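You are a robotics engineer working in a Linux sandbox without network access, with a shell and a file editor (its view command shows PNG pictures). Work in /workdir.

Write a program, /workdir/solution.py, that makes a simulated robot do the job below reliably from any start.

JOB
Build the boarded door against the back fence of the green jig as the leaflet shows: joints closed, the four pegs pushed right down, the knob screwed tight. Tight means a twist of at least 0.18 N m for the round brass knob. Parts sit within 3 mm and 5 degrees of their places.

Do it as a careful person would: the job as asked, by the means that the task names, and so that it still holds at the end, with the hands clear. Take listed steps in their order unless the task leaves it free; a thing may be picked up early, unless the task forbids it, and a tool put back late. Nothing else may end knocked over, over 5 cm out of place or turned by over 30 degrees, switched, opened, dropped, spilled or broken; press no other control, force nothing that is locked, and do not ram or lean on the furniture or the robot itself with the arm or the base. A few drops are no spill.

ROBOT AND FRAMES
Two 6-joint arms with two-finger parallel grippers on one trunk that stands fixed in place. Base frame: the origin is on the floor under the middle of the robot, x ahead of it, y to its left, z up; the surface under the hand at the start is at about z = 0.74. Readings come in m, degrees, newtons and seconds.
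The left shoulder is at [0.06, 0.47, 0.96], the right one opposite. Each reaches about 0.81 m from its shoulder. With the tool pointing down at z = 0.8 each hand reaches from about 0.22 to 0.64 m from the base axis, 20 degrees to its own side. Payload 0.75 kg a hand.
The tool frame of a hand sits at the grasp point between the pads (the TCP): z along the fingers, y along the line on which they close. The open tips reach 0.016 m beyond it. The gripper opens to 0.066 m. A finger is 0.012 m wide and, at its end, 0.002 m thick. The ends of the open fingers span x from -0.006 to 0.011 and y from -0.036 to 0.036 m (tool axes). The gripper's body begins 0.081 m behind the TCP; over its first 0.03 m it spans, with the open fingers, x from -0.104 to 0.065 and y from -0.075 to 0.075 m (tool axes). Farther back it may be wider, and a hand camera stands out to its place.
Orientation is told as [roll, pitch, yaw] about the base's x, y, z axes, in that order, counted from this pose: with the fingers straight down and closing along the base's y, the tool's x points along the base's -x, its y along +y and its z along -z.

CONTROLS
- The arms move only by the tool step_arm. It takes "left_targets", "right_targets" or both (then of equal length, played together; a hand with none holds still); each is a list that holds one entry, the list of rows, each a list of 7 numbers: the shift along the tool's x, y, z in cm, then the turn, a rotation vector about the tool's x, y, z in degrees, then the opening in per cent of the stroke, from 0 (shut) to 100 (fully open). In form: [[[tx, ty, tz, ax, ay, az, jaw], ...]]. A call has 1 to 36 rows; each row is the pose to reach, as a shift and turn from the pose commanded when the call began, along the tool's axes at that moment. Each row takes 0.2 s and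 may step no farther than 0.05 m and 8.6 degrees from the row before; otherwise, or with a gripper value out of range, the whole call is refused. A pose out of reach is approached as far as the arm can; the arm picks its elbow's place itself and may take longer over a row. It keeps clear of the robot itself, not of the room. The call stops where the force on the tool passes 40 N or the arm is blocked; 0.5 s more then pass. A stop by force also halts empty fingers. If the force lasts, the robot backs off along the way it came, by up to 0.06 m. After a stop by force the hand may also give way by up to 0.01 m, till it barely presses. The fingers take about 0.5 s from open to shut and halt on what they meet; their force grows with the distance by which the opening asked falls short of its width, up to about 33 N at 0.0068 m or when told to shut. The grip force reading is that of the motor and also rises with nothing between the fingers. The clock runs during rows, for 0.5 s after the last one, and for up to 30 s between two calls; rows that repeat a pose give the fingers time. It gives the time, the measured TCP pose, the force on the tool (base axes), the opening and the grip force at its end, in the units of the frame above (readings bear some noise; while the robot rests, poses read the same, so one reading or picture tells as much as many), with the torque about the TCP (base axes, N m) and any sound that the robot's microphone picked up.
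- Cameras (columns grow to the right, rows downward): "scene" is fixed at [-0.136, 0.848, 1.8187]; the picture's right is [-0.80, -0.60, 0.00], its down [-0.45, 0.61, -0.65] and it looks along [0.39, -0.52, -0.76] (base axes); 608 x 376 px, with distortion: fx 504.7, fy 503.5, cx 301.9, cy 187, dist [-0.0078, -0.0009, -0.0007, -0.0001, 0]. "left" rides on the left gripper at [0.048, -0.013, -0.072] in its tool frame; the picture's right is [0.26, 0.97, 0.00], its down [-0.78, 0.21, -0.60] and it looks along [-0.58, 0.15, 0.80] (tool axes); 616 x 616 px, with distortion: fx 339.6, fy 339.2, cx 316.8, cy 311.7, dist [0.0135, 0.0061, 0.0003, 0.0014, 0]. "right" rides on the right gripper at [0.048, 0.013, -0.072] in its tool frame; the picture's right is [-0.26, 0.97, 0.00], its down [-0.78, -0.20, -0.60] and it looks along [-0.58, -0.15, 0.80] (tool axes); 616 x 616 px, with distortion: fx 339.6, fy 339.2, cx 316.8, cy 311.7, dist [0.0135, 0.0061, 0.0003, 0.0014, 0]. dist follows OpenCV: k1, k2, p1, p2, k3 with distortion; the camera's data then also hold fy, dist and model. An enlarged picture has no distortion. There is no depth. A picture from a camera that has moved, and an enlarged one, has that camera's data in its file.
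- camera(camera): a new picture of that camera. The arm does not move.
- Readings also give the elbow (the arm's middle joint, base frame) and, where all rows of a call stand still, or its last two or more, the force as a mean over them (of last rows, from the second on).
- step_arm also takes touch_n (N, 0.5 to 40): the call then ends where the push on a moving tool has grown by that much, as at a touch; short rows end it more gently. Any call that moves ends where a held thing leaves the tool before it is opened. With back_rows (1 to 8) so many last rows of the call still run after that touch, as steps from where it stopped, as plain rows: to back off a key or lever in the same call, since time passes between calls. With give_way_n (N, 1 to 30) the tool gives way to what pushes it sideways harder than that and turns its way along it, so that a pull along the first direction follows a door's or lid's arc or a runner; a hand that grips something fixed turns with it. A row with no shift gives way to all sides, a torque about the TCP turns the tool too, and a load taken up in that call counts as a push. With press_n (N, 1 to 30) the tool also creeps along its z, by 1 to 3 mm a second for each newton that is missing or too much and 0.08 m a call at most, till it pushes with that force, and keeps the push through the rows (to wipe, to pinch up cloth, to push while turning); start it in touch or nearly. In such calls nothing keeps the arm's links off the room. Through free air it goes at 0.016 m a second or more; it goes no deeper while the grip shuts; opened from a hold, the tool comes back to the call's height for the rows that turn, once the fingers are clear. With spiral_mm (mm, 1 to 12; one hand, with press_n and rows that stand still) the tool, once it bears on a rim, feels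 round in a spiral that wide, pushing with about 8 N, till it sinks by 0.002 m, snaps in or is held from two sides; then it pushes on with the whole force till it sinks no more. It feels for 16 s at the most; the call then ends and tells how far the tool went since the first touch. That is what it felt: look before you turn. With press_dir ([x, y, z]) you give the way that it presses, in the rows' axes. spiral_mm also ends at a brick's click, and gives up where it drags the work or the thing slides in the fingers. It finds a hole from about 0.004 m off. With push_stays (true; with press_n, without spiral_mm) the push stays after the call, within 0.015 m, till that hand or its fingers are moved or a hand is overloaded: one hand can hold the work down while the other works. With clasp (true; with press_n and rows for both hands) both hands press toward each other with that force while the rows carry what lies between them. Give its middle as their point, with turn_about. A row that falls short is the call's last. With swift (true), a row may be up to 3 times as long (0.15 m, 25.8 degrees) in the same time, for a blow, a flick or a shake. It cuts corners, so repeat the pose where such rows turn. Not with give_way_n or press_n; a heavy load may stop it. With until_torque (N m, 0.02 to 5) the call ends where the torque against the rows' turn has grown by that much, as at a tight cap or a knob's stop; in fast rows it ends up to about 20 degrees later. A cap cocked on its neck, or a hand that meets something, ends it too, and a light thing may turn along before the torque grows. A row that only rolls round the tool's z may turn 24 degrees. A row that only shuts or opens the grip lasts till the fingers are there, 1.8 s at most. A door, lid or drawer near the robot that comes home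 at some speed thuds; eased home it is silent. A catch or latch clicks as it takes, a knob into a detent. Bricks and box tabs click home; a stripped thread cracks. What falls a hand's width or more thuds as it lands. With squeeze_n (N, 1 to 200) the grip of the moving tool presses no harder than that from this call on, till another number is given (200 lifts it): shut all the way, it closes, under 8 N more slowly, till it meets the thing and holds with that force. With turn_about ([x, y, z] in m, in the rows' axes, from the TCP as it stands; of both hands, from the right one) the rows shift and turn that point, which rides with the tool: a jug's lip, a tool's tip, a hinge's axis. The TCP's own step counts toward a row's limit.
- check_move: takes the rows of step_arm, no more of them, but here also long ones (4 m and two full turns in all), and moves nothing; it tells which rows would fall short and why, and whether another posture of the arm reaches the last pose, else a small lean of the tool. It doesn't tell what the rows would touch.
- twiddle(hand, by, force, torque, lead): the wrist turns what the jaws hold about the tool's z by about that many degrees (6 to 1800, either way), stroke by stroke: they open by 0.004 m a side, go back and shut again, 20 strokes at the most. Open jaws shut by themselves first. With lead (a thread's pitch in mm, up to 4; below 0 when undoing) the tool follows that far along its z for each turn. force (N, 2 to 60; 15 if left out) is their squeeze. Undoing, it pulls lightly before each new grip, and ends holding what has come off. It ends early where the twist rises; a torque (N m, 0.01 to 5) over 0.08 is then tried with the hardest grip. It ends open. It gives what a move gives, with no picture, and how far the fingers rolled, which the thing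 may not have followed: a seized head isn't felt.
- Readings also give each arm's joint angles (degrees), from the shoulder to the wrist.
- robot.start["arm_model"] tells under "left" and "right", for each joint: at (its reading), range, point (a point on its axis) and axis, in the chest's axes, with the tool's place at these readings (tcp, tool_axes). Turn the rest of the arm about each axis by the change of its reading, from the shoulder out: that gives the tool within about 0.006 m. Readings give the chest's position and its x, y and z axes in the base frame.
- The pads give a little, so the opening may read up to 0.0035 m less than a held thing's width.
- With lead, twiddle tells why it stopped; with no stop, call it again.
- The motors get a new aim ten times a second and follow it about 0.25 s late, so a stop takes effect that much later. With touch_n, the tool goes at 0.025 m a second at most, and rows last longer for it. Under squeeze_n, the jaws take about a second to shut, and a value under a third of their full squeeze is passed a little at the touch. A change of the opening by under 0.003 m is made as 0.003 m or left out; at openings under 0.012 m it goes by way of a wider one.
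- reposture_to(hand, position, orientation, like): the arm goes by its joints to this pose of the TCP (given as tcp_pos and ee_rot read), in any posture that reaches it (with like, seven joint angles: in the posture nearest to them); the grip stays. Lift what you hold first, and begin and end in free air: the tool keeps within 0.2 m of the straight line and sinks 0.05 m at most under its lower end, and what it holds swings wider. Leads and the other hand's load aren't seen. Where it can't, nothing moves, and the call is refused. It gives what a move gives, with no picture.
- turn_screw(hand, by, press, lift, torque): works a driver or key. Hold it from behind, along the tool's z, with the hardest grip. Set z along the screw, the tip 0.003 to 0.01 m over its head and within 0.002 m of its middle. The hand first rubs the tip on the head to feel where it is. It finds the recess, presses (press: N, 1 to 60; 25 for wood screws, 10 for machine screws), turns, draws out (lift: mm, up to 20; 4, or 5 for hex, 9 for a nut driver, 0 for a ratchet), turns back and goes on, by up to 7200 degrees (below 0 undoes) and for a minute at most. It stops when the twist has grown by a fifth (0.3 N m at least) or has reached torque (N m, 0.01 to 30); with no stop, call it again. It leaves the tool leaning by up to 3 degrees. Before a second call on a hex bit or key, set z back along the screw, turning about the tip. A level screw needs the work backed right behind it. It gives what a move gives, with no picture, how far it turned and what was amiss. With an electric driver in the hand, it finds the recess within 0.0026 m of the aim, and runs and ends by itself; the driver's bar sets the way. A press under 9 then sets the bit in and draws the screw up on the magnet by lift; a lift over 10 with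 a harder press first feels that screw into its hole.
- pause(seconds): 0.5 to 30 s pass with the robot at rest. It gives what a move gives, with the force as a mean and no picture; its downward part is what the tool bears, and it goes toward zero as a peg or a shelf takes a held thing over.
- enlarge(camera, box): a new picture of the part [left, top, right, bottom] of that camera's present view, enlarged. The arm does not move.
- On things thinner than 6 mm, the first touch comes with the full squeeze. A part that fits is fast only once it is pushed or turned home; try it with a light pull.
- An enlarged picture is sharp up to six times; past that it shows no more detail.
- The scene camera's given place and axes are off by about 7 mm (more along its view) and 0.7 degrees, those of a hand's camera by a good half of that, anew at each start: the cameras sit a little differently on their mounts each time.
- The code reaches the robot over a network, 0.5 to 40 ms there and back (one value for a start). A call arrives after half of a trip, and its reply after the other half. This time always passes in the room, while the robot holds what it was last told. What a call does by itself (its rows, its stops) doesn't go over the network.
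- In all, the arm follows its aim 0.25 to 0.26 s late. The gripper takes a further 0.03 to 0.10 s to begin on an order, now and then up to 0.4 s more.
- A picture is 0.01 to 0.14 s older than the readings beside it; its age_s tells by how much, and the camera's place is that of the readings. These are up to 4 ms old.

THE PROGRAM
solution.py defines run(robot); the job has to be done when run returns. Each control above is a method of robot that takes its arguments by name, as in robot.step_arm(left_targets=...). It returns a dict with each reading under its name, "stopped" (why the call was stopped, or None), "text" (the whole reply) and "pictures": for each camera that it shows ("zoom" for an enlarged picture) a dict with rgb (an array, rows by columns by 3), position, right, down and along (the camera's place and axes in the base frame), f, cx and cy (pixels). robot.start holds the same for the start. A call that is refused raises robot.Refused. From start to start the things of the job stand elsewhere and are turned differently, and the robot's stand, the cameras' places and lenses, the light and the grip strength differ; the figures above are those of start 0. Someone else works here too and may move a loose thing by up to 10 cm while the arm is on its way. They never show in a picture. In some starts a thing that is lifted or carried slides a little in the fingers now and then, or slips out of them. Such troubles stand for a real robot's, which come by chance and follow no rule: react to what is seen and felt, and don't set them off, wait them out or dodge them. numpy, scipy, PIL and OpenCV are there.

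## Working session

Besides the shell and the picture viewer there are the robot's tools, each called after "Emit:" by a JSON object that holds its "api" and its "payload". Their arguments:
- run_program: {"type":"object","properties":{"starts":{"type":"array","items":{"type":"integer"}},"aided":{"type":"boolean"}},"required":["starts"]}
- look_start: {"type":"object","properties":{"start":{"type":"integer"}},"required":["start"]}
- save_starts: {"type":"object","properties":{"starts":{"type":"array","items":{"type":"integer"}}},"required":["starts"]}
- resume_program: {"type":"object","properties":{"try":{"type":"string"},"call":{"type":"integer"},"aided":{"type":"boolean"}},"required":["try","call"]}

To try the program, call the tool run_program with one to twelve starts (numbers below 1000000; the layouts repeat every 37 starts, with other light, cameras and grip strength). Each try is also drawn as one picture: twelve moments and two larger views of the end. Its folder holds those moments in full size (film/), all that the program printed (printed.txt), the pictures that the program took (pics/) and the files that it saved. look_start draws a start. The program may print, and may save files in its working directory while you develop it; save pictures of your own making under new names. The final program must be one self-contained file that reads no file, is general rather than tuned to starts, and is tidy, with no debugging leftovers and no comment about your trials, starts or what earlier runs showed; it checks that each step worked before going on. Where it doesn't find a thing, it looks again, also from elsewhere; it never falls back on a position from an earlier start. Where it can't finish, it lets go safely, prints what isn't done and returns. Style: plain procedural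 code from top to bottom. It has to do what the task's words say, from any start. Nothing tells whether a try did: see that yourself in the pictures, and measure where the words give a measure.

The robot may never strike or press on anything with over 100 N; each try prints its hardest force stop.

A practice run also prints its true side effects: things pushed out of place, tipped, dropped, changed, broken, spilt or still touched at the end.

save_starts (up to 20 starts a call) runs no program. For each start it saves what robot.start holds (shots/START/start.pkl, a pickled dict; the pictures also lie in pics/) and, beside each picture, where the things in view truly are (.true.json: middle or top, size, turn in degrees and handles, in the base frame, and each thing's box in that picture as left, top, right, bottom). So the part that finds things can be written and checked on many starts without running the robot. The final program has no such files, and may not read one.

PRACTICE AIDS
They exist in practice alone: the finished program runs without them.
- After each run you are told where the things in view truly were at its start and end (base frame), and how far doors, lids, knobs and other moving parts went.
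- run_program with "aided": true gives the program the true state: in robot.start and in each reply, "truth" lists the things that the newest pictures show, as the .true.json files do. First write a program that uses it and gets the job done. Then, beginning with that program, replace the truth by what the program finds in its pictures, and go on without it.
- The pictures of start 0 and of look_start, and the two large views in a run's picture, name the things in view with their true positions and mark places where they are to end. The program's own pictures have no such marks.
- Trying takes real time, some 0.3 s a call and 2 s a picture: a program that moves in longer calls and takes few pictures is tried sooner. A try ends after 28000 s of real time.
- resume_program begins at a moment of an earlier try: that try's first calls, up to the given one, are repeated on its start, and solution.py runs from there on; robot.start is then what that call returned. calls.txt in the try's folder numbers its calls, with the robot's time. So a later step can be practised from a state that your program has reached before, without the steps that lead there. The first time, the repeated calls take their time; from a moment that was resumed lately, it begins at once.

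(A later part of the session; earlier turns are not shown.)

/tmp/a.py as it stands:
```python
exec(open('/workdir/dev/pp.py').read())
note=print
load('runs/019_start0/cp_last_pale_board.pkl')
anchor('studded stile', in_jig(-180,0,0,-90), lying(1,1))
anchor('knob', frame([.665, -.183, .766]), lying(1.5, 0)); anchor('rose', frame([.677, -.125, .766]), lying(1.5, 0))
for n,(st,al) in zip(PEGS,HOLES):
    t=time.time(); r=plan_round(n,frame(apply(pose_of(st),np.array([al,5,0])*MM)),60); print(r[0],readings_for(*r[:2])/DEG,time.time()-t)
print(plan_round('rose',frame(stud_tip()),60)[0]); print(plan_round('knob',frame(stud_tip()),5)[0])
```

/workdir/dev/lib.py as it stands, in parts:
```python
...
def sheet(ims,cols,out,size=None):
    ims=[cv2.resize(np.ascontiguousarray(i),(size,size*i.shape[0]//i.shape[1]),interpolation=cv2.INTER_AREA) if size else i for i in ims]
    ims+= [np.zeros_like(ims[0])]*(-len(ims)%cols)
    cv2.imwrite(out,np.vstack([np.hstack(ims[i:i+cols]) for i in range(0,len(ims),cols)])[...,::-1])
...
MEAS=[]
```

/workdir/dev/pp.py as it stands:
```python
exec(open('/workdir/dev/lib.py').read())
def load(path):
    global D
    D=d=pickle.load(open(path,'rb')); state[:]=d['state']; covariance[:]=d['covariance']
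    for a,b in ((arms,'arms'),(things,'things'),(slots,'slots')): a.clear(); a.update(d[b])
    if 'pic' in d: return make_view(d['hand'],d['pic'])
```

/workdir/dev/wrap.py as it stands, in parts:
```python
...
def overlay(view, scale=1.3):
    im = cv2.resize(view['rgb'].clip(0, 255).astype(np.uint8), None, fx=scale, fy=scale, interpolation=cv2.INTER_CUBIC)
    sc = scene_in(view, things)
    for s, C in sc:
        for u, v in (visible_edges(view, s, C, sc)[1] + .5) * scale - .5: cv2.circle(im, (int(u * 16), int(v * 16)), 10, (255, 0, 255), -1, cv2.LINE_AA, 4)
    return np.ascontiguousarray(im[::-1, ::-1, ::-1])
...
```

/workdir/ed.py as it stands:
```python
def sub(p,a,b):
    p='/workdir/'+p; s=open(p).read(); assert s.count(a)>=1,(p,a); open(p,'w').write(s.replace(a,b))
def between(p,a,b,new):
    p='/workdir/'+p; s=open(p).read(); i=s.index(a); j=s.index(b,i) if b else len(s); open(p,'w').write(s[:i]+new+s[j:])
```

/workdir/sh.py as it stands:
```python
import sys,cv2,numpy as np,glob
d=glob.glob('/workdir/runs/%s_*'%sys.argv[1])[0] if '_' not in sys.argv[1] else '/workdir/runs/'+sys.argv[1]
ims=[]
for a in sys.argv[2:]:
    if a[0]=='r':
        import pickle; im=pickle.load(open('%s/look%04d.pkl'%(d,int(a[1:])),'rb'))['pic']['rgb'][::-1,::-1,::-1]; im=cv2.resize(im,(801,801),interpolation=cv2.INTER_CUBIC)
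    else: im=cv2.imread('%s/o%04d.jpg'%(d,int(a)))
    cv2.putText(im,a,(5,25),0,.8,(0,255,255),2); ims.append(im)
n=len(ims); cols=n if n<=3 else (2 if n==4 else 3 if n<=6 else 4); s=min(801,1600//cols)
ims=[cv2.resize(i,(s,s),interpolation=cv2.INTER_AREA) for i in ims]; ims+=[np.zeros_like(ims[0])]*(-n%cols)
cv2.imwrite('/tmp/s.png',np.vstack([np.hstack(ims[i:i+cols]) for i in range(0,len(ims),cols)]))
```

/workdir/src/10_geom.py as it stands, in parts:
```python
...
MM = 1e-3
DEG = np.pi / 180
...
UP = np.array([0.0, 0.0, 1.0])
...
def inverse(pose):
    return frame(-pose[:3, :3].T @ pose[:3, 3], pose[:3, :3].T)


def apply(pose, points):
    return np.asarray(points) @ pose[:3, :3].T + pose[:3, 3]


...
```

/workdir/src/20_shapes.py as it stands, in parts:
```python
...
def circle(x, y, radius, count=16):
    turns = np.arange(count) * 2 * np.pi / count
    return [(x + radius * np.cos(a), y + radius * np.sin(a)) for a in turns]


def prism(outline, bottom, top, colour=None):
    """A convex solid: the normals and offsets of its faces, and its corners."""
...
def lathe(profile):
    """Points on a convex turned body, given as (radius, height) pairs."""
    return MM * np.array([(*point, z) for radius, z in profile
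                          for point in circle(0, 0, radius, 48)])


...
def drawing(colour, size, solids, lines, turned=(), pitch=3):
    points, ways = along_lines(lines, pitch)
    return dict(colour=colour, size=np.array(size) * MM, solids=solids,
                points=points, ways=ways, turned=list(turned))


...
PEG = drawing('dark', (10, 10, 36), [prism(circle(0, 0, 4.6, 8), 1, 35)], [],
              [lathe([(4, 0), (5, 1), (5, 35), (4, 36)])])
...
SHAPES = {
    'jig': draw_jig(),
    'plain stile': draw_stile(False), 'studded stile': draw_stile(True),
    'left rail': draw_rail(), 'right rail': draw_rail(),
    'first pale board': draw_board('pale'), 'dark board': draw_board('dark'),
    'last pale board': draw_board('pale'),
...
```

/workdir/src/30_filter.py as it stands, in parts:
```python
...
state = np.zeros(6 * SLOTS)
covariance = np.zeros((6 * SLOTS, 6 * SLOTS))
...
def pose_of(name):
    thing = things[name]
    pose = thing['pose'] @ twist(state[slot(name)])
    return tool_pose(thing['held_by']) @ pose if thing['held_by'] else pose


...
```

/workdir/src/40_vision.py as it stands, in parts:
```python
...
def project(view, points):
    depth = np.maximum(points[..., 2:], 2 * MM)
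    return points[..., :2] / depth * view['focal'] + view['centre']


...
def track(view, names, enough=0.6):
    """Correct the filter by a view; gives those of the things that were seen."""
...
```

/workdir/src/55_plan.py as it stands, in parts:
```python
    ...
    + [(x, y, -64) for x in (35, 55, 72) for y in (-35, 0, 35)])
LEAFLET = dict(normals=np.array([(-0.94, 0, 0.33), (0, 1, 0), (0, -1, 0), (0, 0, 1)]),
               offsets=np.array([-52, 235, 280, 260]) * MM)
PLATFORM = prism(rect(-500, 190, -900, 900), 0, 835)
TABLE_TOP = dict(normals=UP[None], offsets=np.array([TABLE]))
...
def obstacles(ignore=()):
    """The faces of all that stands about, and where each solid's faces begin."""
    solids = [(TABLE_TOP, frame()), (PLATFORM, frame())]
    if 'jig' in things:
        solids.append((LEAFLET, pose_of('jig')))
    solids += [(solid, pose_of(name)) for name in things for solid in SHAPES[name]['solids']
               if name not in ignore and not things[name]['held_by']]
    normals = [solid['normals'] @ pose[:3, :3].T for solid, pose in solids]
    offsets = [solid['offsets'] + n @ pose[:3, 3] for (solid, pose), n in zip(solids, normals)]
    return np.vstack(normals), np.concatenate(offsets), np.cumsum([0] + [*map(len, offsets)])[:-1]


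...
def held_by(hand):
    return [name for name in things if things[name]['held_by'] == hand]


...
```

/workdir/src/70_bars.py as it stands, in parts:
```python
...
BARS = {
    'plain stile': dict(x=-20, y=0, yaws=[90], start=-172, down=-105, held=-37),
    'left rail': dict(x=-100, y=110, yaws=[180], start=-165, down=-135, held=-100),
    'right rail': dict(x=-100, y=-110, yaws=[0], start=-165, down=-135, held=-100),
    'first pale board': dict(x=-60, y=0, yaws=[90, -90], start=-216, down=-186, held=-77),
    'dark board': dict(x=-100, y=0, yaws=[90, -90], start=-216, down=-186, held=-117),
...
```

```bash
cd /workdir && export OMP_NUM_THREADS=1 && python3 - <<'EOF'
import json,glob,pickle,numpy as np
S={}
for f in glob.glob('runs/019_start0/look*.pkl'):
    for t in pickle.load(open(f,'rb'))['seen'] or []:
        if t['name']=='leaflet': S[0]=t
print(S)
for k in (1,2,3,5,6,7,10,11,13,16,18,19):
    d=pickle.load(open(f'runs/006_start{k}/log.pkl','rb'))
    print(k,d.keys() if k==1 else '', [list(e.keys()) for e in d['log']][:1] if k==1 else '')
EOF
sed -n 20,60p dev/lib.py; python3 sh.py 019 r4 r6 r10 r12 r15 r17
```

```text
{0: {'name': 'leaflet', 'centre': [0.788, 0.163, 0.873], 'size': [0.42, 0.193, 0.265], 'yaw': -85.0, 'tilt': 0, 'foot_top_z': [0.74, 1.005]}}
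1 dict_keys(['log', 'truth']) [['h', 'tag', 'box', 'qc', 'pic', 'r']]
2  
3  
5  
6  
7  
10  
11  
13  
16  
18  
19  
    out={}; pegs=list(PEGS)
    for t in truth:
        c=np.array(t['centre']); y=t['yaw']*DEG; n=t['name']; p=np.r_[c[:2],t['foot_top_z'][0]]
        if n=='plain stile': out[n]=frame(p,rz(y+np.pi))
        elif n=='studded stile': out[n]=frame(p,rz(y))
        elif n=='door rail': out['left rail' if 'left rail' not in out and (c[1]>0.05) else 'right rail']=frame(p,rz(y-np.pi/2))
        elif n=='dark door board': out['dark board']=frame(p,rz(y))
        elif n=='pale door board': out['first pale board' if c[1]>0.05 else 'last pale board']=frame(p,rz(y))
        elif n in('peg block','knob block'): out[n]=frame(p,rz(y))
        elif n=='walnut peg' and t['tilt']==0: out[pegs.pop(0)]=frame(p)
        elif n=='brass knob rose' and 'rose' in SHAPES: out['rose']=frame(p)
        elif n=='round brass knob' and 'knob' in SHAPES: out['knob']=frame(p)
    return out
def all_truth(d):
    T={}
    for e in d['log']:
        for t in e['r'].get('truth',[]): T[(t['name'],tuple(t['centre']))]=t
    return list(T.values())
def load_view(e):
    h=e['h']; arms[h]['q']=joints(h,read_pose(e['r'],h)); arms[h]['opening']=e['r'][h+'_opening']; let_flex(h)
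    return make_view(h,e['pic'])
class Plot:
    def __init__(s,x0,x1,y0,y1,dx,dy,W=800,H=600):
        s.r=(x0,x1,y0,y1); s.W,s.H=W,H; s.im=np.full((H,W,3),255,np.uint8)
        for x in np.arange(np.ceil(x0/dx)*dx,x1,dx): u,_=s.p(x,y0); cv2.line(s.im,(u,0),(u,H),(220,220,220)); cv2.putText(s.im,'%g'%round(x,3),(u,H-4),0,.4,(0,0,0))
        for y in np.arange(np.ceil(y0/dy)*dy,y1,dy): _,v=s.p(x0,y); cv2.line(s.im,(0,v),(W,v),(220,220,220)); cv2.putText(s.im,'%g'%round(y,3),(2,v),0,.4,(0,0,0))
    def p(s,x,y): x0,x1,y0,y1=s.r; return int((x-x0)/(x1-x0)*s.W),int((y1-y)/(y1-y0)*s.H)
    def dot(s,x,y,c=(0,0,0),r=2): cv2.circle(s.im,s.p(x,y),r,c,-1)

def ab(n): return ''.join(w[0] for w in n.split())
_measure=measure
def measure(view,names):
    f=_measure(view,names); MEAS.append(' '.join(f"{ab(n)}:{x:.2f}" for n,x in zip(names,f['found']))+f" /{f['surprise']:.0f}"); return f
MEAS=[]
```

View /tmp/s.png

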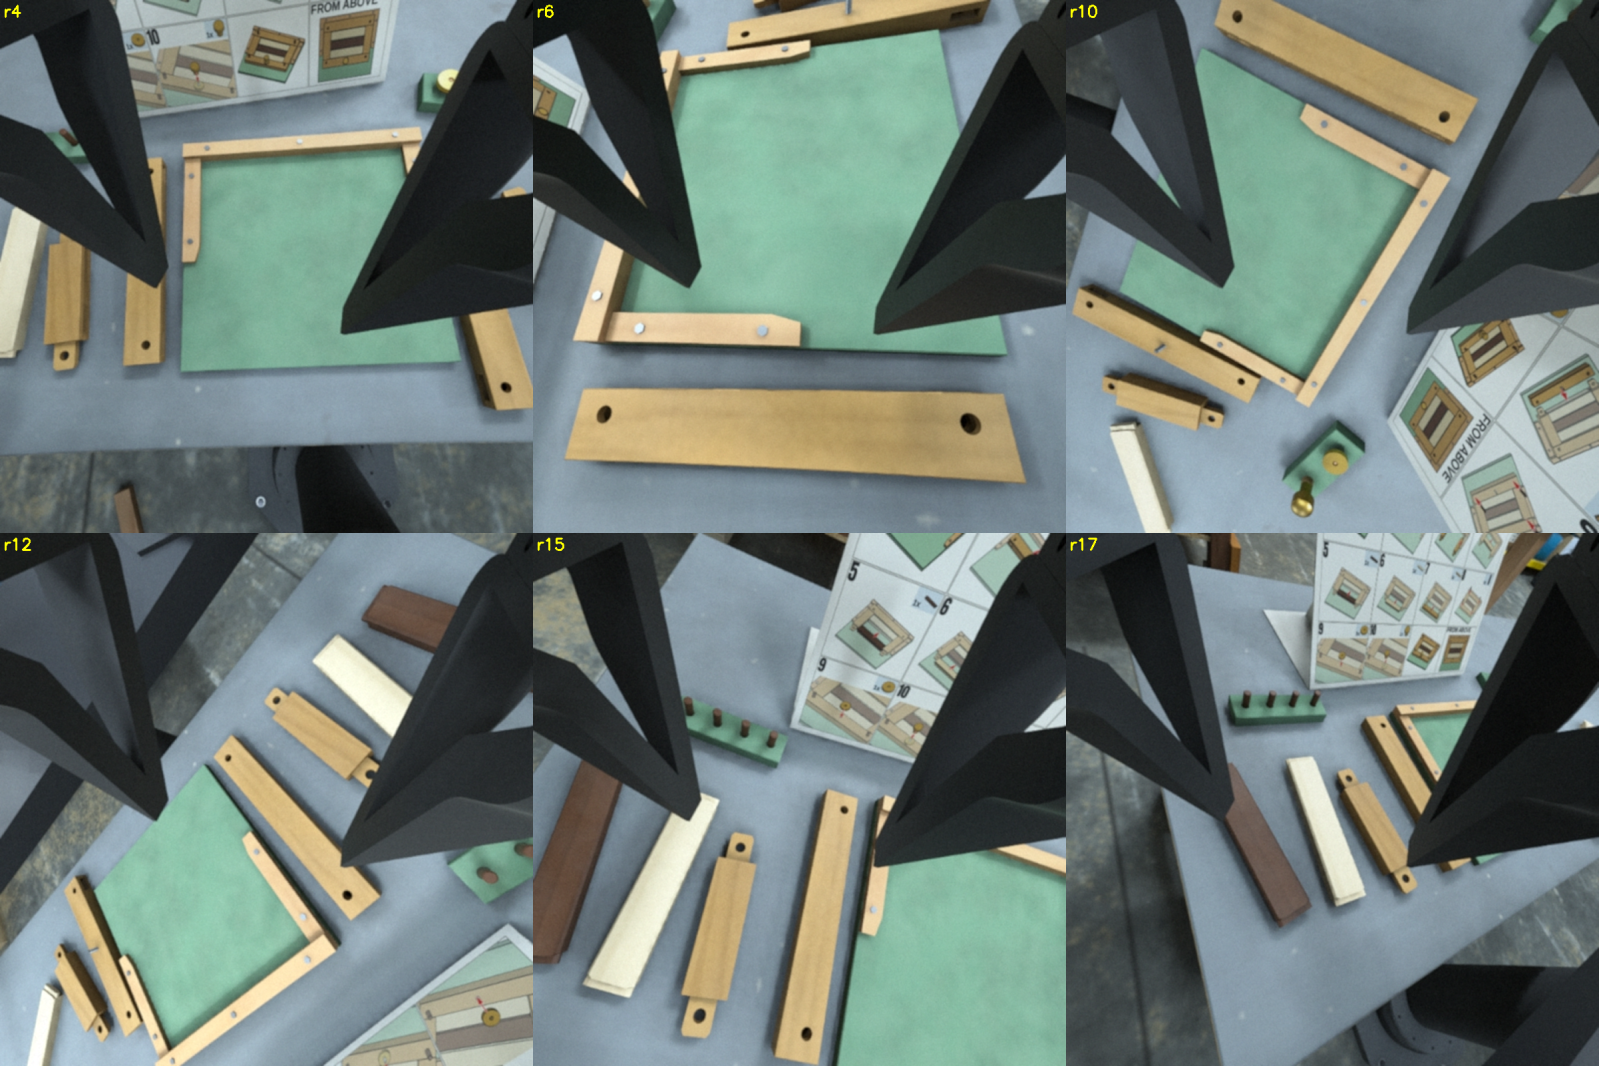

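```bash
cd /workdir && export OMP_NUM_THREADS=1 && python3 - <<'EOF'
from ed import *
between('src/55_plan.py', "LEAFLET = ", "PLATFORM = ", '''# The leaflet leans behind the jig.  Its ends may reach farther; there a gap counts a quarter.
LEAFLET = dict(normals=np.array([(-0.94, 0, 0.33), (0, 1, 0), (0, -1, 0), (0, 0, 1)]),
               offsets=np.array([-52, 170, 150, 260]) * MM)
LEAFLET_ENDS = dict(normals=LEAFLET['normals'] / 4,
                    offsets=(np.array([-52, 300, 290, 260]) / 4 - 13) * MM)
''')
sub('src/55_plan.py', "        solids.append((LEAFLET, pose_of('jig')))", "        solids += [(LEAFLET, pose_of('jig')), (LEAFLET_ENDS, pose_of('jig'))]")
EOF
python3 /tmp/a.py | tail -4; ./mk x3
```

```text
plan rose [(np.float64(4.0), 'right', -40), (np.float64(8.4), 'right', -40), (np.float64(9.8), 'right', 40), (np.float64(9.8), 'right', 40)]
right
plan knob [(np.float64(inf), 'left', 0), (np.float64(3.7), 'right', 40), (np.float64(3.7), 'right', 40), (np.float64(4.0), 'right', 40)]
right
```

Emit:
{"api": "resume_program", "payload": {"try": "019_start0", "call": 263, "aided": true}}

```text
start 0: the program ran to its end; ended at 854 s after 264 calls; force stops 0; side effects: none; picture: runs/020_start0/film.png
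truly, at the start (base frame, m): plain stile middle [0.47, 0.273, 0.75], turned 2.0 degrees; studded stile middle [0.416, -0.109, 0.758], turned 3.0 degrees; door rail middle [0.427, 0.367, 0.75], turned -85.0 degrees; door rail middle [0.439, -0.198, 0.75], turned -76.0 degrees; pale door board middle [0.45, 0.437, 0.748], turned -2.0 degrees; dark door board middle [0.456, 0.523, 0.748], turned 10.0 degrees; pale door board middle [0.461, -0.344, 0.748], turned 129.0 degrees; walnut peg middle [0.635, 0.482, 0.764], turned -92.0 degrees; walnut peg middle [0.634, 0.448, 0.764], turned -92.0 degrees; walnut peg middle [0.633, 0.414, 0.764], turned -92.0 degrees; walnut peg middle [0.632, 0.38, 0.764], turned -92.0 degrees; brass knob rose middle [0.677, -0.125, 0.768], turned -101.0 degrees; round brass knob middle [0.665, -0.183, 0.781], turned -101.0 degrees; knob block middle [0.671, -0.154, 0.755], turned -101.0 degrees
truly, at the end (base frame, m): plain stile middle [0.574, 0.074, 0.762], turned -90.0 degrees; studded stile middle [0.412, 0.077, 0.769], turned -90.0 degrees; door rail middle [0.493, 0.185, 0.762], turned -91.0 degrees; door rail middle [0.493, -0.035, 0.762], turned 89.0 degrees; pale door board middle [0.534, 0.075, 0.76], turned 90.0 degrees; dark door board middle [0.494, 0.075, 0.76], turned 90.0 degrees; pale door board middle [0.454, 0.076, 0.76], turned -90.0 degrees; walnut peg middle [0.568, 0.185, 0.77], turned -123.0 degrees; walnut peg middle [0.417, 0.186, 0.77], turned -79.0 degrees; walnut peg middle [0.418, -0.034, 0.77], turned -102.0 degrees; walnut peg middle [0.569, -0.036, 0.77], turned -79.0 degrees; brass knob rose middle [0.412, 0.077, 0.775], turned -23.0 degrees; round brass knob middle [0.666, -0.184, 0.781], turned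 -102.0 degrees; knob block middle [0.672, -0.154, 0.755], turned -101.0 degrees; leaflet middle [0.788, 0.163, 0.873], turned -85.0 degrees; peg block middle [0.637, 0.43, 0.749], turned -91.0 degrees
own [  1.9  -0.  -19. ] [-7.3  4.1  5.8] 8.4
     down [  1.4  -0.  -21.6] [ 7.  -3.7 11.1] 8.4
     down [  0.8   0.3 -22.7] [-0.2  0.8 17.6] 8.4
[peg 1 c335 t590]
   plan peg 2 [(np.float64(0.4), 'left', 4)]
   cruise [np.float64(1.6), 0.2]
   over peg 2 [ 2.3  1.4 14.6] 2.6
   over peg 2 [ 0.6 -0.   5.7] 0.8
     at [-0.   0.2  2.4]
     in [-0.5  0.8 -6.5] [ 0.4 -0.1  1.5]
     down [ -1.2   1.  -20.8] [ 0.4 -0.5  7. ] 8.7
     down [ -1.2   1.  -20.8] [ 4.6 -1.8  4.5] 8.7
     down [ -1.1   1.  -21.1] [ 4.7 -3.1 11.7] 8.7
[peg 2 c366 t630]
   plan peg 3 [(np.float64(1.2), 'left', 20)]
   over peg 3 [ 3.  -1.8 12. ] 2.5
   over peg 3 [ 0.2 -1.1  8.5] 0.3
     at [ 0.4 -2.4  3.3]
     in [-0.4 -1.1 -1.8] [-1.3  1.9  5.9]
   over peg 3 [-0.4 -0.2 15.2] 0.1
   over peg 3 [ 0.1 -0.6  7.6] 0.1
     at [ 0.  -0.5  2.4]
     in [ 0.6 -1.  -3.6] [ 0.5 -1.4  2.5]
     down [  0.1  -0.2 -21.6] [-6.7  9.4  4.9] 8.4
     down [ -0.1   0.1 -21.7] [ 4.2 -8.6  6.5] 8.4
     down [ -0.9   0.9 -22. ] [ 4.5 -4.9 13. ] 8.4
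[peg 3 c407 t684]
   plan peg 4 [(np.float64(3.3), 'left', 40), (np.float64(3.7), 'left', -20), (np.float64(3.8), 'left', -20), (np.float64(4.4), 'left', -20)]
   over peg 4 [ 0.6 -1.3 12.9] 1.3
   over peg 4 [-0.5 -1.6  9.5] 0.7
     at [-0.5  0.5  2.1]
     in [ 1.9 -0.5 -2.8] [-6.9  6.   2.2]
   over peg 4 [ 1.5 -0.3 14.8] 0.2
   over peg 4 [-0.5 -0.   7. ] 0.3
     at [-0.   0.1  2.6]
     in [ 1.3 -0.6 -3.1] [-4.2  2.3  1.8]
     down [  0.9  -1.  -20.2] [-8.   8.3  4.2] 8.7
     down [  1.4  -1.8 -20.4] [ 1.  -0.4 13.5] 8.7
     down [  2.1  -2.2 -20.8] [-3.6  4.7 22.5] 8.7
[peg 4 c449 t742]
   plan rose [(np.float64(4.1), 'right', -40), (np.float64(8.5), 'right', -40), (np.float64(9.8), 'right', 40), (np.float64(9.7), 'right', 40)]
   cruise [np.float64(16.7), np.float64(16.9), np.float64(17.1), np.float64(17.5), np.float64(17.7), np.float64(3.2), np.float64(3.4)]
   over rose [ 0.4 -1.8 15.4] 1.2
   over rose [-0.2  0.2  6.7] 0.5
     at [-0.5 -0.9  1.7]
     in [1.8 1.9 1.6] [-5.1 -6.4  5.1]
   over rose [ 0.5  0.2 14.2] 0.3
   over rose [ 1.6 -0.2  7.3] 0.6
     at [-0.  -0.3  2.2]
     in [2.6 2.  1.5] [-5.8 -7.5  6.2]
   over rose [-0.3  0.9 15.1] 0.3
   over rose [0.5 0.4 7.1] 0.3
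     at [ 0.  -0.2  2.4]
     in [0.6 1.7 0.7] [-8.7 -9.6  7.1]
   over rose [ 0.1  0.2 13.5] 0.1
   over rose [ 1.1 -0.6  6.9] 0.3
     at [-1.1  0.2  2.4]
     in [-1.3  0.1 -6. ] [-5.8 -6.8  3. ]
     down [-0.4  1.5 -8. ] [ -7.8 -10.    5.5]
[rose c524 t850]
```

```bash
cd /workdir; head -24 runs/020_start0/printed.txt | cut -c1-150; sed -n '/^c449/,$p' runs/020_start0/trace.txt | cut -c1-140 | head -70
```

```text
   down [-218.    -1.7    0.3]
   stroke -204.0 [-202.8   -1.1    0.3] [-7.5 -7.1  1.4]
   stroke -196 [-194.3   -1.1    0.2] [-8.  -7.6  2.7]
   push right [-2.3 -0.4 -2.6] [-9.3 -9.9  2.8]
   squeeze right [-2.  -0.1 -2.4] [-8.6 10.9 -4.6]
   seat -0.0 14.3 0 2.0 -> [-0.1 -0.1]
   ps(-19.8,-0.5,89.8) lr(-99.0,110.0,179.9) rr(-101.1,-110.6,-0.1) fpb(-58.9,-0.3,90.0) db(-98.9,0.1,90.0) lpb(-136.6,-0.1,-90.0) ss(-179.9,-0.4,-90.
[studded stile c304 t544]
   plan peg 1 [(np.float64(0.5), 'left', 10)]
   over peg 1 [ 4.1 -1.2 14.9] 2.8
   over peg 1 [-0.2 -0.6  6.6] 0.2
     at [ 1.  -0.1  4.1]
     in [ 2.1 -0.4 -4.2] [-0.8  2.1  4.2]
     down [  1.9  -0.  -19. ] [-7.3  4.1  5.8] 8.4
     down [  1.4  -0.  -21.6] [ 7.  -3.7 11.1] 8.4
     down [  0.8   0.3 -22.7] [-0.2  0.8 17.6] 8.4
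[peg 1 c335 t590]
   plan peg 2 [(np.float64(0.4), 'left', 4)]
   cruise [np.float64(1.6), 0.2]
   over peg 2 [ 2.3  1.4 14.6] 2.6
   over peg 2 [ 0.6 -0.   5.7] 0.8
     at [-0.   0.2  2.4]
     in [-0.5  0.8 -6.5] [ 0.4 -0.1  1.5]
     down [ -1.2   1.  -20.8] [ 0.4 -0.5  7. ] 8.7
c449 t742 glide left [568.9 -33.  816.6] miss [ 0.9 -0.3  2.1] 0.3 F [ 9.2 -9.7 -3.9] o 25.5
c454 t758 glide right [ 654.8 -131.   809.1] miss [-1.5 -0.2 -2.8] 0.6 F [-6.5 -5.   1.5] o 66.1
c456 t759   v456 j:0.67 kb:0.84 /4
c456 t759     err kb(0.7,-0.4)
c456 t759   v456 r:0.86 /0
c456 t759     err r(0.7,0.9)
c458 t762 glide right [ 661.8 -128.4  791.3] miss [ 0.6 -0.6 -0.1] 0.3 F [-10.2  -6.5   2.6] o 49.9
c459 t764 glide right [ 667.  -127.   776.2] miss [-0.3  0.6  0.7] 0.2 F [-11.2  -5.4   4.3] o 49.9
c462 t768 glide right [ 668.1 -127.6  798.5] miss [-0.8  0.7 -0.5] 0.4 F [ 6.6  4.6 -4.8] o 28.7
c463 t770 glide right [ 667.3 -126.9  817.2] miss [0.5 0.7 2. ] 0.5 F [ 6.6  5.4 -3.2] o 28.7
c468 t787 glide right [415.3  64.1 811.5] miss [-0.9 -0.5 -0.9] 0.4 F [-1.9 -1.9  2.1] o 28.7
c469 t787   v469 j:1.00 lr:0.46 fpb:1.00 db:1.00 lpb:0.96 ss:0.46 /44
c469 t787   v469 j:1.00 fpb:1.00 db:1.00 lpb:0.89 ss:0.53 /48
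c469 t787   v469 j:1.00 fpb:1.00 db:1.00 lpb:0.52 /30
c469 t787   v469 j:1.00 fpb:1.00 db:1.00 /11
c469 t787     err fpb(2.3,-0.5) db(2.3,-0.4)
c469 t787   v469 r:0.91 /1
c469 t787     err r(0.7,-0.5)
c470 t790 glide right [415.4  63.9 803.8] miss [0.7 0.6 0.8] 0.2 F [1.8 1.6 1.4] o 28.7
c471 t790 glide right [415.4  63.9 803.8] miss [ 0.7 -0.9 -1.4] 0.4 F [ 3.5  2.8 -1.9] o 28.7
c472 t792 glide right [415.4  63.9 803.8] miss [-0.6 -0.5 -0.8] 0.4 F [ 4.3  5.  -4.3] o 28.7
c473 t793 glide right [415.4  63.9 803.8] miss [ 0.3  0.2 -0.1] 0.3 F [ 6.8  6.9 -4.3] o 28.7
c474 t793   v474 j:0.70 lr:0.52 fpb:1.00 db:1.00 lpb:0.55 ss:0.72 /49
c474 t793   v474 j:1.00 fpb:1.00 db:1.00 lpb:0.52 ss:0.39 /41
c474 t793   v474 j:1.00 fpb:1.00 db:1.00 lpb:0.59 /29
c474 t793   v474 j:1.00 fpb:1.00 db:1.00 /7
c474 t793     err fpb(2.3,-0.5) db(2.3,-0.4)
c474 t793   v474 r:0.96 /0
c474 t793     err r(0.0,-0.5)
c475 t795 glide right [415.4  64.  799.4] miss [ 0.6 -0.7 -0.1] 0.3 F [-3.9 -5.3  1.5] o 28.7
c476 t796 glide right [415.4  64.  799.4] miss [-0.5  0.6  0.5] 0.3 F [ 2.3  2.1 -0.8] o 28.7
c477 t796 glide right [415.4  64.  799.4] miss [ 0.3  0.1 -0.8] 0.4 F [2.3 3.2 0.8] o 28.7
c478 t798 glide right [415.4  64.  799.4] miss [ 0.4 -0.9  0.4] 0.2 F [-4.3 -3.9 -0.9] o 28.7
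c479 t798 glide right [415.4  64.  799.4] miss [ 0.6 -1.3 -1.2] 0.3 F [ 4.7  5.5 -0.9] o 28.7
c480 t800 glide right [415.4  64.  799.4] miss [-0.5 -0.8 -0.8] 0.5 F [-4.3 -6.   2.1] o 28.7
c481 t801 glide right [415.4  64.  790.9] miss [1.7 1.8 7.5] 0.8 F [-5.1 -6.4  5.1] o 28.7
c482 t802 glide right [415.4  64.  804.9] miss [ 0.9 -0.   1.5] 0.4 F [ 6.9  7.6 -4. ] o 28.7
c483 t804 glide right [415.4  64.  810.9] miss [0.1 0.3 0.3] 0.2 F [-0.9 -0.2 -4.1] o 28.7
c484 t804   v484 j:0.98 lr:0.51 fpb:1.00 db:0.88 lpb:0.78 ss:0.42 /42
c484 t804   v484 j:1.00 lr:0.55 fpb:1.00 db:0.88 lpb:0.56 /23
c484 t804   v484 j:1.00 fpb:1.00 db:1.00 lpb:0.48 /21
c484 t804   v484 j:1.00 fpb:1.00 db:0.91 /7
c484 t804     err fpb(2.3,-0.5) db(2.3,-0.4)
c484 t804   v484 r:0.94 /0
c484 t804     err r(0.7,-0.5)
c485 t806 glide right [415.4  63.9 803.9] miss [ 0.5 -0.1  0.1] 0.2 F [-0.9 -1.2  2.3] o 28.7
c486 t806   v486 j:1.00 lr:0.46 db:1.00 lpb:0.50 ss:0.31 /60
c486 t806   v486 j:1.00 lr:0.43 db:1.00 lpb:0.57 /45
c486 t806   v486 j:1.00 db:1.00 lpb:0.60 /26
c486 t806     err db(2.4,-0.4) lpb(4.8,-0.5)
c486 t806   v486 r:0.91 /0
c486 t806     err r(1.7,-1.0)
c487 t808 glide right [415.3  63.9 799.4] miss [0.2 0.7 1.3] 0.3 F [1.2 1.5 1.4] o 28.7
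c488 t809 glide right [415.3  63.9 799.4] miss [0.  0.4 0.8] 0.2 F [0.  0.3 1.2] o 28.7
c489 t810 glide right [415.3  63.9 799.4] miss [ 0.  -0.3 -0.3] 0.1 F [ 3.9  5.2 -1.6] o 28.7
c490 t811 glide right [415.3  63.9 790.9] miss [2.4 1.9 7.4] 0.7 F [-5.8 -7.5  6.2] o 28.7
c491 t813 glide right [415.3  63.9 804.9] miss [ 0.5 -0.5 -0.3] 0.2 F [ 7.7  6.7 -4.7] o 28.7
c492 t814 glide right [415.3  63.9 810.9] miss [ 1.4 -0.4  1.5] 0.3 F [ 4.4  5.1 -4.7] o 28.7
c493 t815 glide right [415.3  63.9 810.9] miss [-0.3  1.2  0.7] 0.4 F [-1.1 -2.2  2.2] o 28.7
c494 t815   v494 j:1.00 lr:0.59 fpb:1.00 db:0.91 lpb:0.38 ss:0.34 /30
c494 t815   v494 j:1.00 lr:0.60 fpb:1.00 db:0.91 lpb:0.57 /16
c494 t815   v494 j:1.00 lr:0.55 fpb:1.00 db:0.91 /16
c494 t815   v494 j:1.00 fpb:1.00 db:0.89 /6
c494 t815     err fpb(2.3,-0.5) db(2.3,-0.4)
c494 t815   v494 r:0.96 /0
c494 t815     err r(1.8,-0.9)
c495 t817 glide right [415.2  64.  803.8] miss [-0.  -0.8 -0.8] 0.2 F [0.5 0.2 2.5] o 28.7
c496 t818 glide right [415.2  64.  803.8] miss [-0.9 -1.  -1.6] 0.4 F [-6.8 -7.1  2.5] o 28.7
c497 t819 glide right [415.2  64.  803.8] miss [0.4 0.6 0.5] 0.1 F [-1.8 -2.  -1.9] o 28.7
c498 t819   v498 j:1.00 lr:0.62 fpb:1.00 db:1.00 lpb:0.29 ss:0.23 /28
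```

```bash
cd /workdir && ls runs/020_start0/o*.jpg | sed 's/.*o0//;s/.jpg//' | tr '\n' ' '; python3 sh.py 020 310 319 323 419 428 456 469 r526; sed -n '/^c305/,/^c335/p' runs/020_start0/trace.txt | cut -c1-140
```

```text
268 279 285 304 308 320 322 339 352 355 370 380 387 397 399 410 420 427 437 439 456 469 474 484 486 494 498 509 512 527 [ WARN:0@0.009] global loadsave.cpp:275 findDecoder imread_('/workdir/runs/020_start0/o0310.jpg'): can't open/read file: check file path/integrity
[ WARN:0@0.009] global loadsave.cpp:275 findDecoder imread_('/workdir/runs/020_start0/o0319.jpg'): can't open/read file: check file path/integrity
[ WARN:0@0.009] global loadsave.cpp:275 findDecoder imread_('/workdir/runs/020_start0/o0323.jpg'): can't open/read file: check file path/integrity
[ WARN:0@0.009] global loadsave.cpp:275 findDecoder imread_('/workdir/runs/020_start0/o0419.jpg'): can't open/read file: check file path/integrity
[ WARN:0@0.009] global loadsave.cpp:275 findDecoder imread_('/workdir/runs/020_start0/o0428.jpg'): can't open/read file: check file path/integrity
Traceback (most recent call last):
  File "/workdir/sh.py", line 6, in <module>
    import pickle; im=pickle.load(open('%s/look%04d.pkl'%(d,int(a[1:])),'rb'))['pic']['rgb'][::-1,::-1,::-1]; im=cv2.resize(im,(801,801),interpolation=cv2.INTER_CUBIC)
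                                  ~~~~^^^^^^^^^^^^^^^^^^^^^^^^^^^^^^^^^^^^^^^
FileNotFoundError: [Errno 2] No such file or directory: '/workdir/runs/020_start0/look0526.pkl'
```

```bash
cd /workdir && python3 sh.py 020 308 320 380 427 469 527; sed -n '/^c30[5-9]/,/^c335/p' runs/020_start0/trace.txt | cut -c1-140 | head -48
```

```text
c308 t555   v308 p2:0.89 p3:0.93 p4:0.90 pb:0.83 /5
c308 t555     err p2(0.5,0.3) p3(0.4,0.1) p4(0.2,-0.1) pb(-0.8,-0.1)
c308 t555   v308 p1:0.89 /0
c308 t555     err p1(0.4,0.7)
c310 t558 glide left [635.3 482.7 802.3] miss [-0.8  0.8  0.1] 0.2 F [0.9 0.8 2.8] o 26.1
c311 t559 glide left [636.7 482.7 786.4] miss [-0.8 -0.2 -0.9] 0.2 F [-8.9  0.1  1.8] o 26.1
c312 t560 glide left [636.7 482.7 786.4] miss [ 1.3  0.1 -0. ] 0.4 F [-5.5  0.1  0.9] o 26.1
c313 t561 glide left [636.7 482.7 786.4] miss [-0.9  0.1  0. ] 0.4 F [ 1.8  0.8 -2.7] o 26.1
c316 t565 glide left [637.5 482.8 809.2] miss [ 0.  -0.6 -1.5] 0.1 F [ 0.2  0.5 -2.5] o 8.4
c317 t567 glide left [637.6 482.2 845.3] miss [-0.1  0.  -1.7] 0.1 F [ 0.4 -0.2 -3.7] o 8.4
c319 t572 glide left [571.9 183.4 827.4] miss [ 0.2 -0.1  0.1] 0.3 F [ 2.5 -0.3  1.6] o 8.4
c320 t572   v320 j:0.80 ps:0.84 lr:1.00 fpb:1.00 db:1.00 /14
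c320 t572     err ps(-0.0,-0.7) lr(1.0,-0.3) fpb(0.6,0.5) db(-0.4,-0.1)
c320 t572   v320 p1:1.00 /15
c320 t572     err p1(2.4,-0.5)
c321 t574 glide left [569.8 183.8 819.7] miss [-0.3 -0.3  0.5] 0.4 F [-7.7  5.5  0.8] o 8.4
c322 t574   v322 j:0.61 ps:0.77 lr:1.00 fpb:1.00 db:1.00 /12
c322 t574     err ps(0.0,-0.7) lr(1.0,-0.4) fpb(0.5,0.4) db(-0.5,-0.1)
c322 t574   v322 p1:0.86 /2
c322 t574     err p1(1.9,-0.3)
c323 t575 glide left [569.5 183.9 815.5] miss [ 0.  -0.6 -0.3] 0.2 F [ 1.3 -0.5  1.1] o 8.4
c324 t576 glide left [569.5 183.9 815.5] miss [-0.5  0.1  0.7] 0.2 F [ 4.1 -0.9 -2.7] o 8.4
c325 t577 glide left [569.5 183.9 815.5] miss [ 1.  -0.2 -0.2] 0.4 F [-1.6  1.6  1.3] o 8.4
c326 t578 glide left [569.5 183.9 815.5] miss [ 0.5 -0.1  3.3] 0.2 F [-6.1  3.  -0.8] o 8.4
c327 t579 glide left [569.5 183.9 815.5] miss [-0.8  0.7 -0.6] 0.3 F [ 4.9 -3.  -0.2] o 8.4
c328 t580 glide left [569.5 183.9 815.5] miss [ 0.8 -0.1  1.6] 0.2 F [-1.1  0.4 -1.2] o 8.4
c329 t582 glide left [569.5 183.9 807. ] miss [ 1.8 -0.2  1.8] 0.6 F [-0.8  2.1  4.2] o 8.4
c330 t584 glide left [571.6 183.5 792.3] miss [-0.2  0.3  1.6] 0.2 F [-7.3  4.1  5.8] o 8.4
c331 t585 glide left [571.4 183.8 792.3] miss [-0.5  0.  -1. ] 0.1 F [ 7.  -3.7 11.1] o 8.4
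c332 t586 glide left [570.9 183.8 792.3] miss [-0.5  0.3 -2.1] 0.2 F [-0.2  0.8 17.6] o 8.4
c333 t587 glide left [570.5 184.1 790.3] miss [-0.4  0.2  1. ] 0.1 F [-1.4  1.3 -0.1] o 8.4
c335 t590 glide left [570.5 184.5 816.3] miss [-0.7 -0.2 -2.2] 0.2 F [ 0.8 -0.1 -2.8] o 26.4
```

View /tmp/s.png

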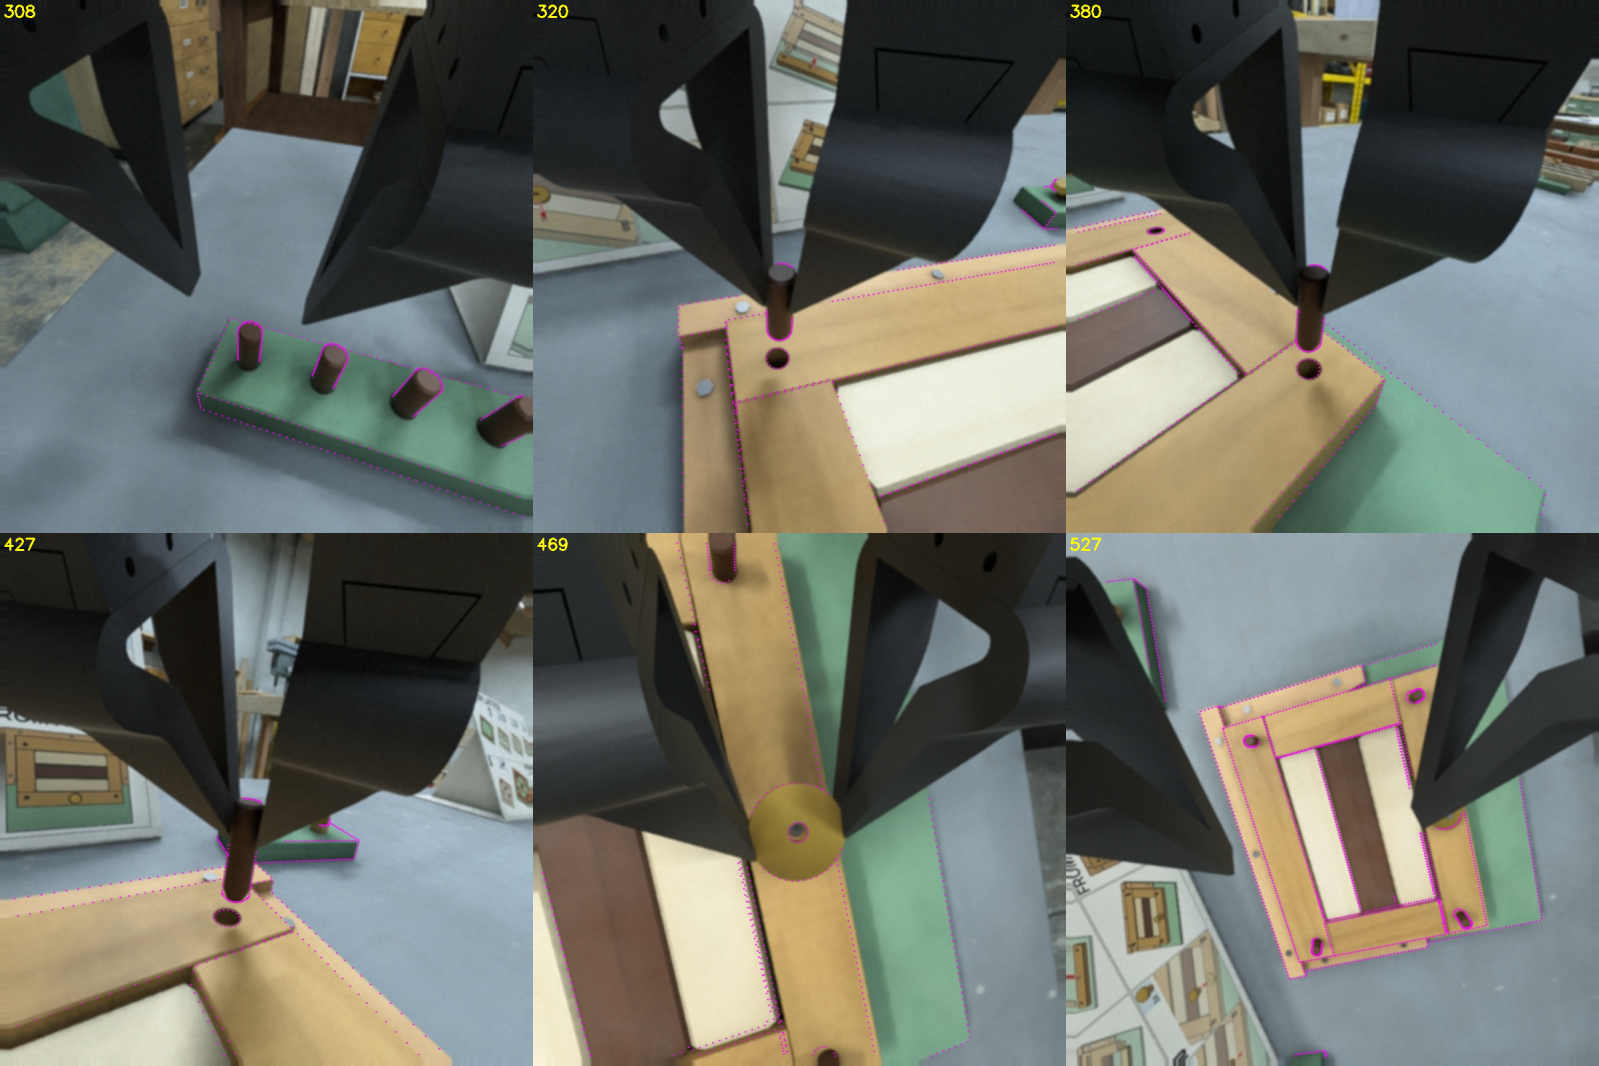

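```bash
cd /workdir && export OMP_NUM_THREADS=1 && cat > /tmp/a.py <<'EOF'
exec(open('/workdir/dev/pp.py').read())
def err(n):
    c=apply(pose_of(n),SHAPES[n]['size'][2]/2*UP); t=min(D['seen'],key=lambda t:np.linalg.norm(c-t['centre']))
    return '%s tilt %.1f/%s'%(((c-t['centre'])*1e3).round(1),np.arccos(min(1,pose_of(n)[2,2]))/DEG,t['tilt'])
for k in (320,352,380,427,469):
    v=load('runs/020_start0/look%04d.pkl'%k); n=held_by(v['hand'])[0]; a=err(n); T0=pose_of(n)
    track(v,['jig',*BARS]); b=err(n)
    S0,C0=state.copy(),covariance.copy(); out=[]
    for r,c in ((5,1),(4.9,1),(4.8,1),(4.9,1.5),(4.9,.6)):
        state[:]=S0; covariance[:]=C0
        if 'peg' in n: SHAPES[n]=drawing('dark',(10,10,36),[prism(circle(0,0,4.5,8),1,35)],[],[lathe([(r-c,0),(r,c),(r,36-c),(r-c,36)])])
        track(v,[n]); out.append(err(n)+MEAS[-1][-4:])
    print(k,n,'prior',a,'|',b,'\n    ','\n     '.join(out))
v=load('runs/020_start0/look0320.pkl'); c=project(v,apply(inverse(v['camera']),apply(pose_of('peg 1'),[0,0,.012]))).astype(int)
ims=[]
for k,n in ((320,'peg 1'),(380,'peg 3'),(427,'peg 4')):
    v=load('runs/020_start0/look%04d.pkl'%k); SHAPES[n]=PEG; track(v,['jig',*BARS]); track(v,[n]); c=project(v,apply(inverse(v['camera']),apply(pose_of(n),[0,0,.012]))).astype(int)
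    v['rgb']=255*(v['rgb'].clip(0,255)/255)**.55
    im=overlay(v,scale=4,mask=False)[::-1,::-1]; ims.append(im[4*c[1]-330:4*c[1]+330,4*c[0]-220:4*c[0]+220][::-1,::-1])
sheet(ims,3,'/tmp/s.png')
EOF
python3 /tmp/a.py
```

```text
320 peg 1 prior [-0.8  0.5 -0.3] tilt 0.2/1 | [-0.7  0.5  0.3] tilt 0.3/1 
     [ 2.5 -0.5  1. ] tilt 2.8/1 /15
     [ 1.9 -0.3  1.7] tilt 2.9/1 /13
     [ 1.4 -0.2  2.3] tilt 2.9/1 /12
     [ 1.8 -0.3  1.9] tilt 1.7/10 /9
     [ 1.9 -0.3  1.6] tilt 3.9/1 /18
352 peg 2 prior [ 0.2  0.5 -0.7] tilt 0.3/0 | [ 0.5 -0.1  0.5] tilt 0.1/0 
     [0.8 1.1 0.4] tilt 2.7/08 /6
     [0.5 0.6 1.2] tilt 2.7/08 /5
     [0.3 0.2 1.8] tilt 2.7/08 /5
     [0.5 0.6 1.3] tilt 1.5/08 /2
     [0.5 0.5 1.2] tilt 3.6/08 /8
380 peg 3 prior [-1.3  0.5  0.1] tilt 0.2/0 | [-1.9  1.3  0.6] tilt 0.3/0 
     [ 0.1 -0.9 -0.4] tilt 2.2/0 /12
     [-0.6 -0.1  0.5] tilt 2.8/09 /9
     [-1.2  0.6  1.2] tilt 3.3/09 /8
     [-0.6 -0.1  0.7] tilt 1.5/07 /5
     [-0.5 -0.1  0.3] tilt 4.0/0 /14
427 peg 4 prior [ 2.6 -2.   0.2] tilt 0.7/1 | [ 2.4 -2.1  0.2] tilt 0.6/1 
     [ 2.6 -2.2  0.1] tilt 0.8/13 /0
     [ 2.4 -2.   0.2] tilt 0.6/17 /0
     [ 2.2 -1.9  0.3] tilt 0.6/14 /1
     [ 2.5 -2.1  0.2] tilt 1.0/14 /3
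     [ 2.7 -2.2  0.1] tilt 0.7/11 /2
469 rose prior [-0.5  0.2 -0.6] tilt 0.5/1 | [ 1.7 -1.5  1.2] tilt 0.6/1 
     [ 1.5 -1.4  1.8] tilt 1.3/11 /1
     [ 1.5 -1.4  1.8] tilt 1.3/11 /1
     [ 1.5 -1.4  1.8] tilt 1.3/11 /1
     [ 1.5 -1.4  1.8] tilt 1.3/11 /1
     [ 1.5 -1.4  1.8] tilt 1.3/11 /1
```

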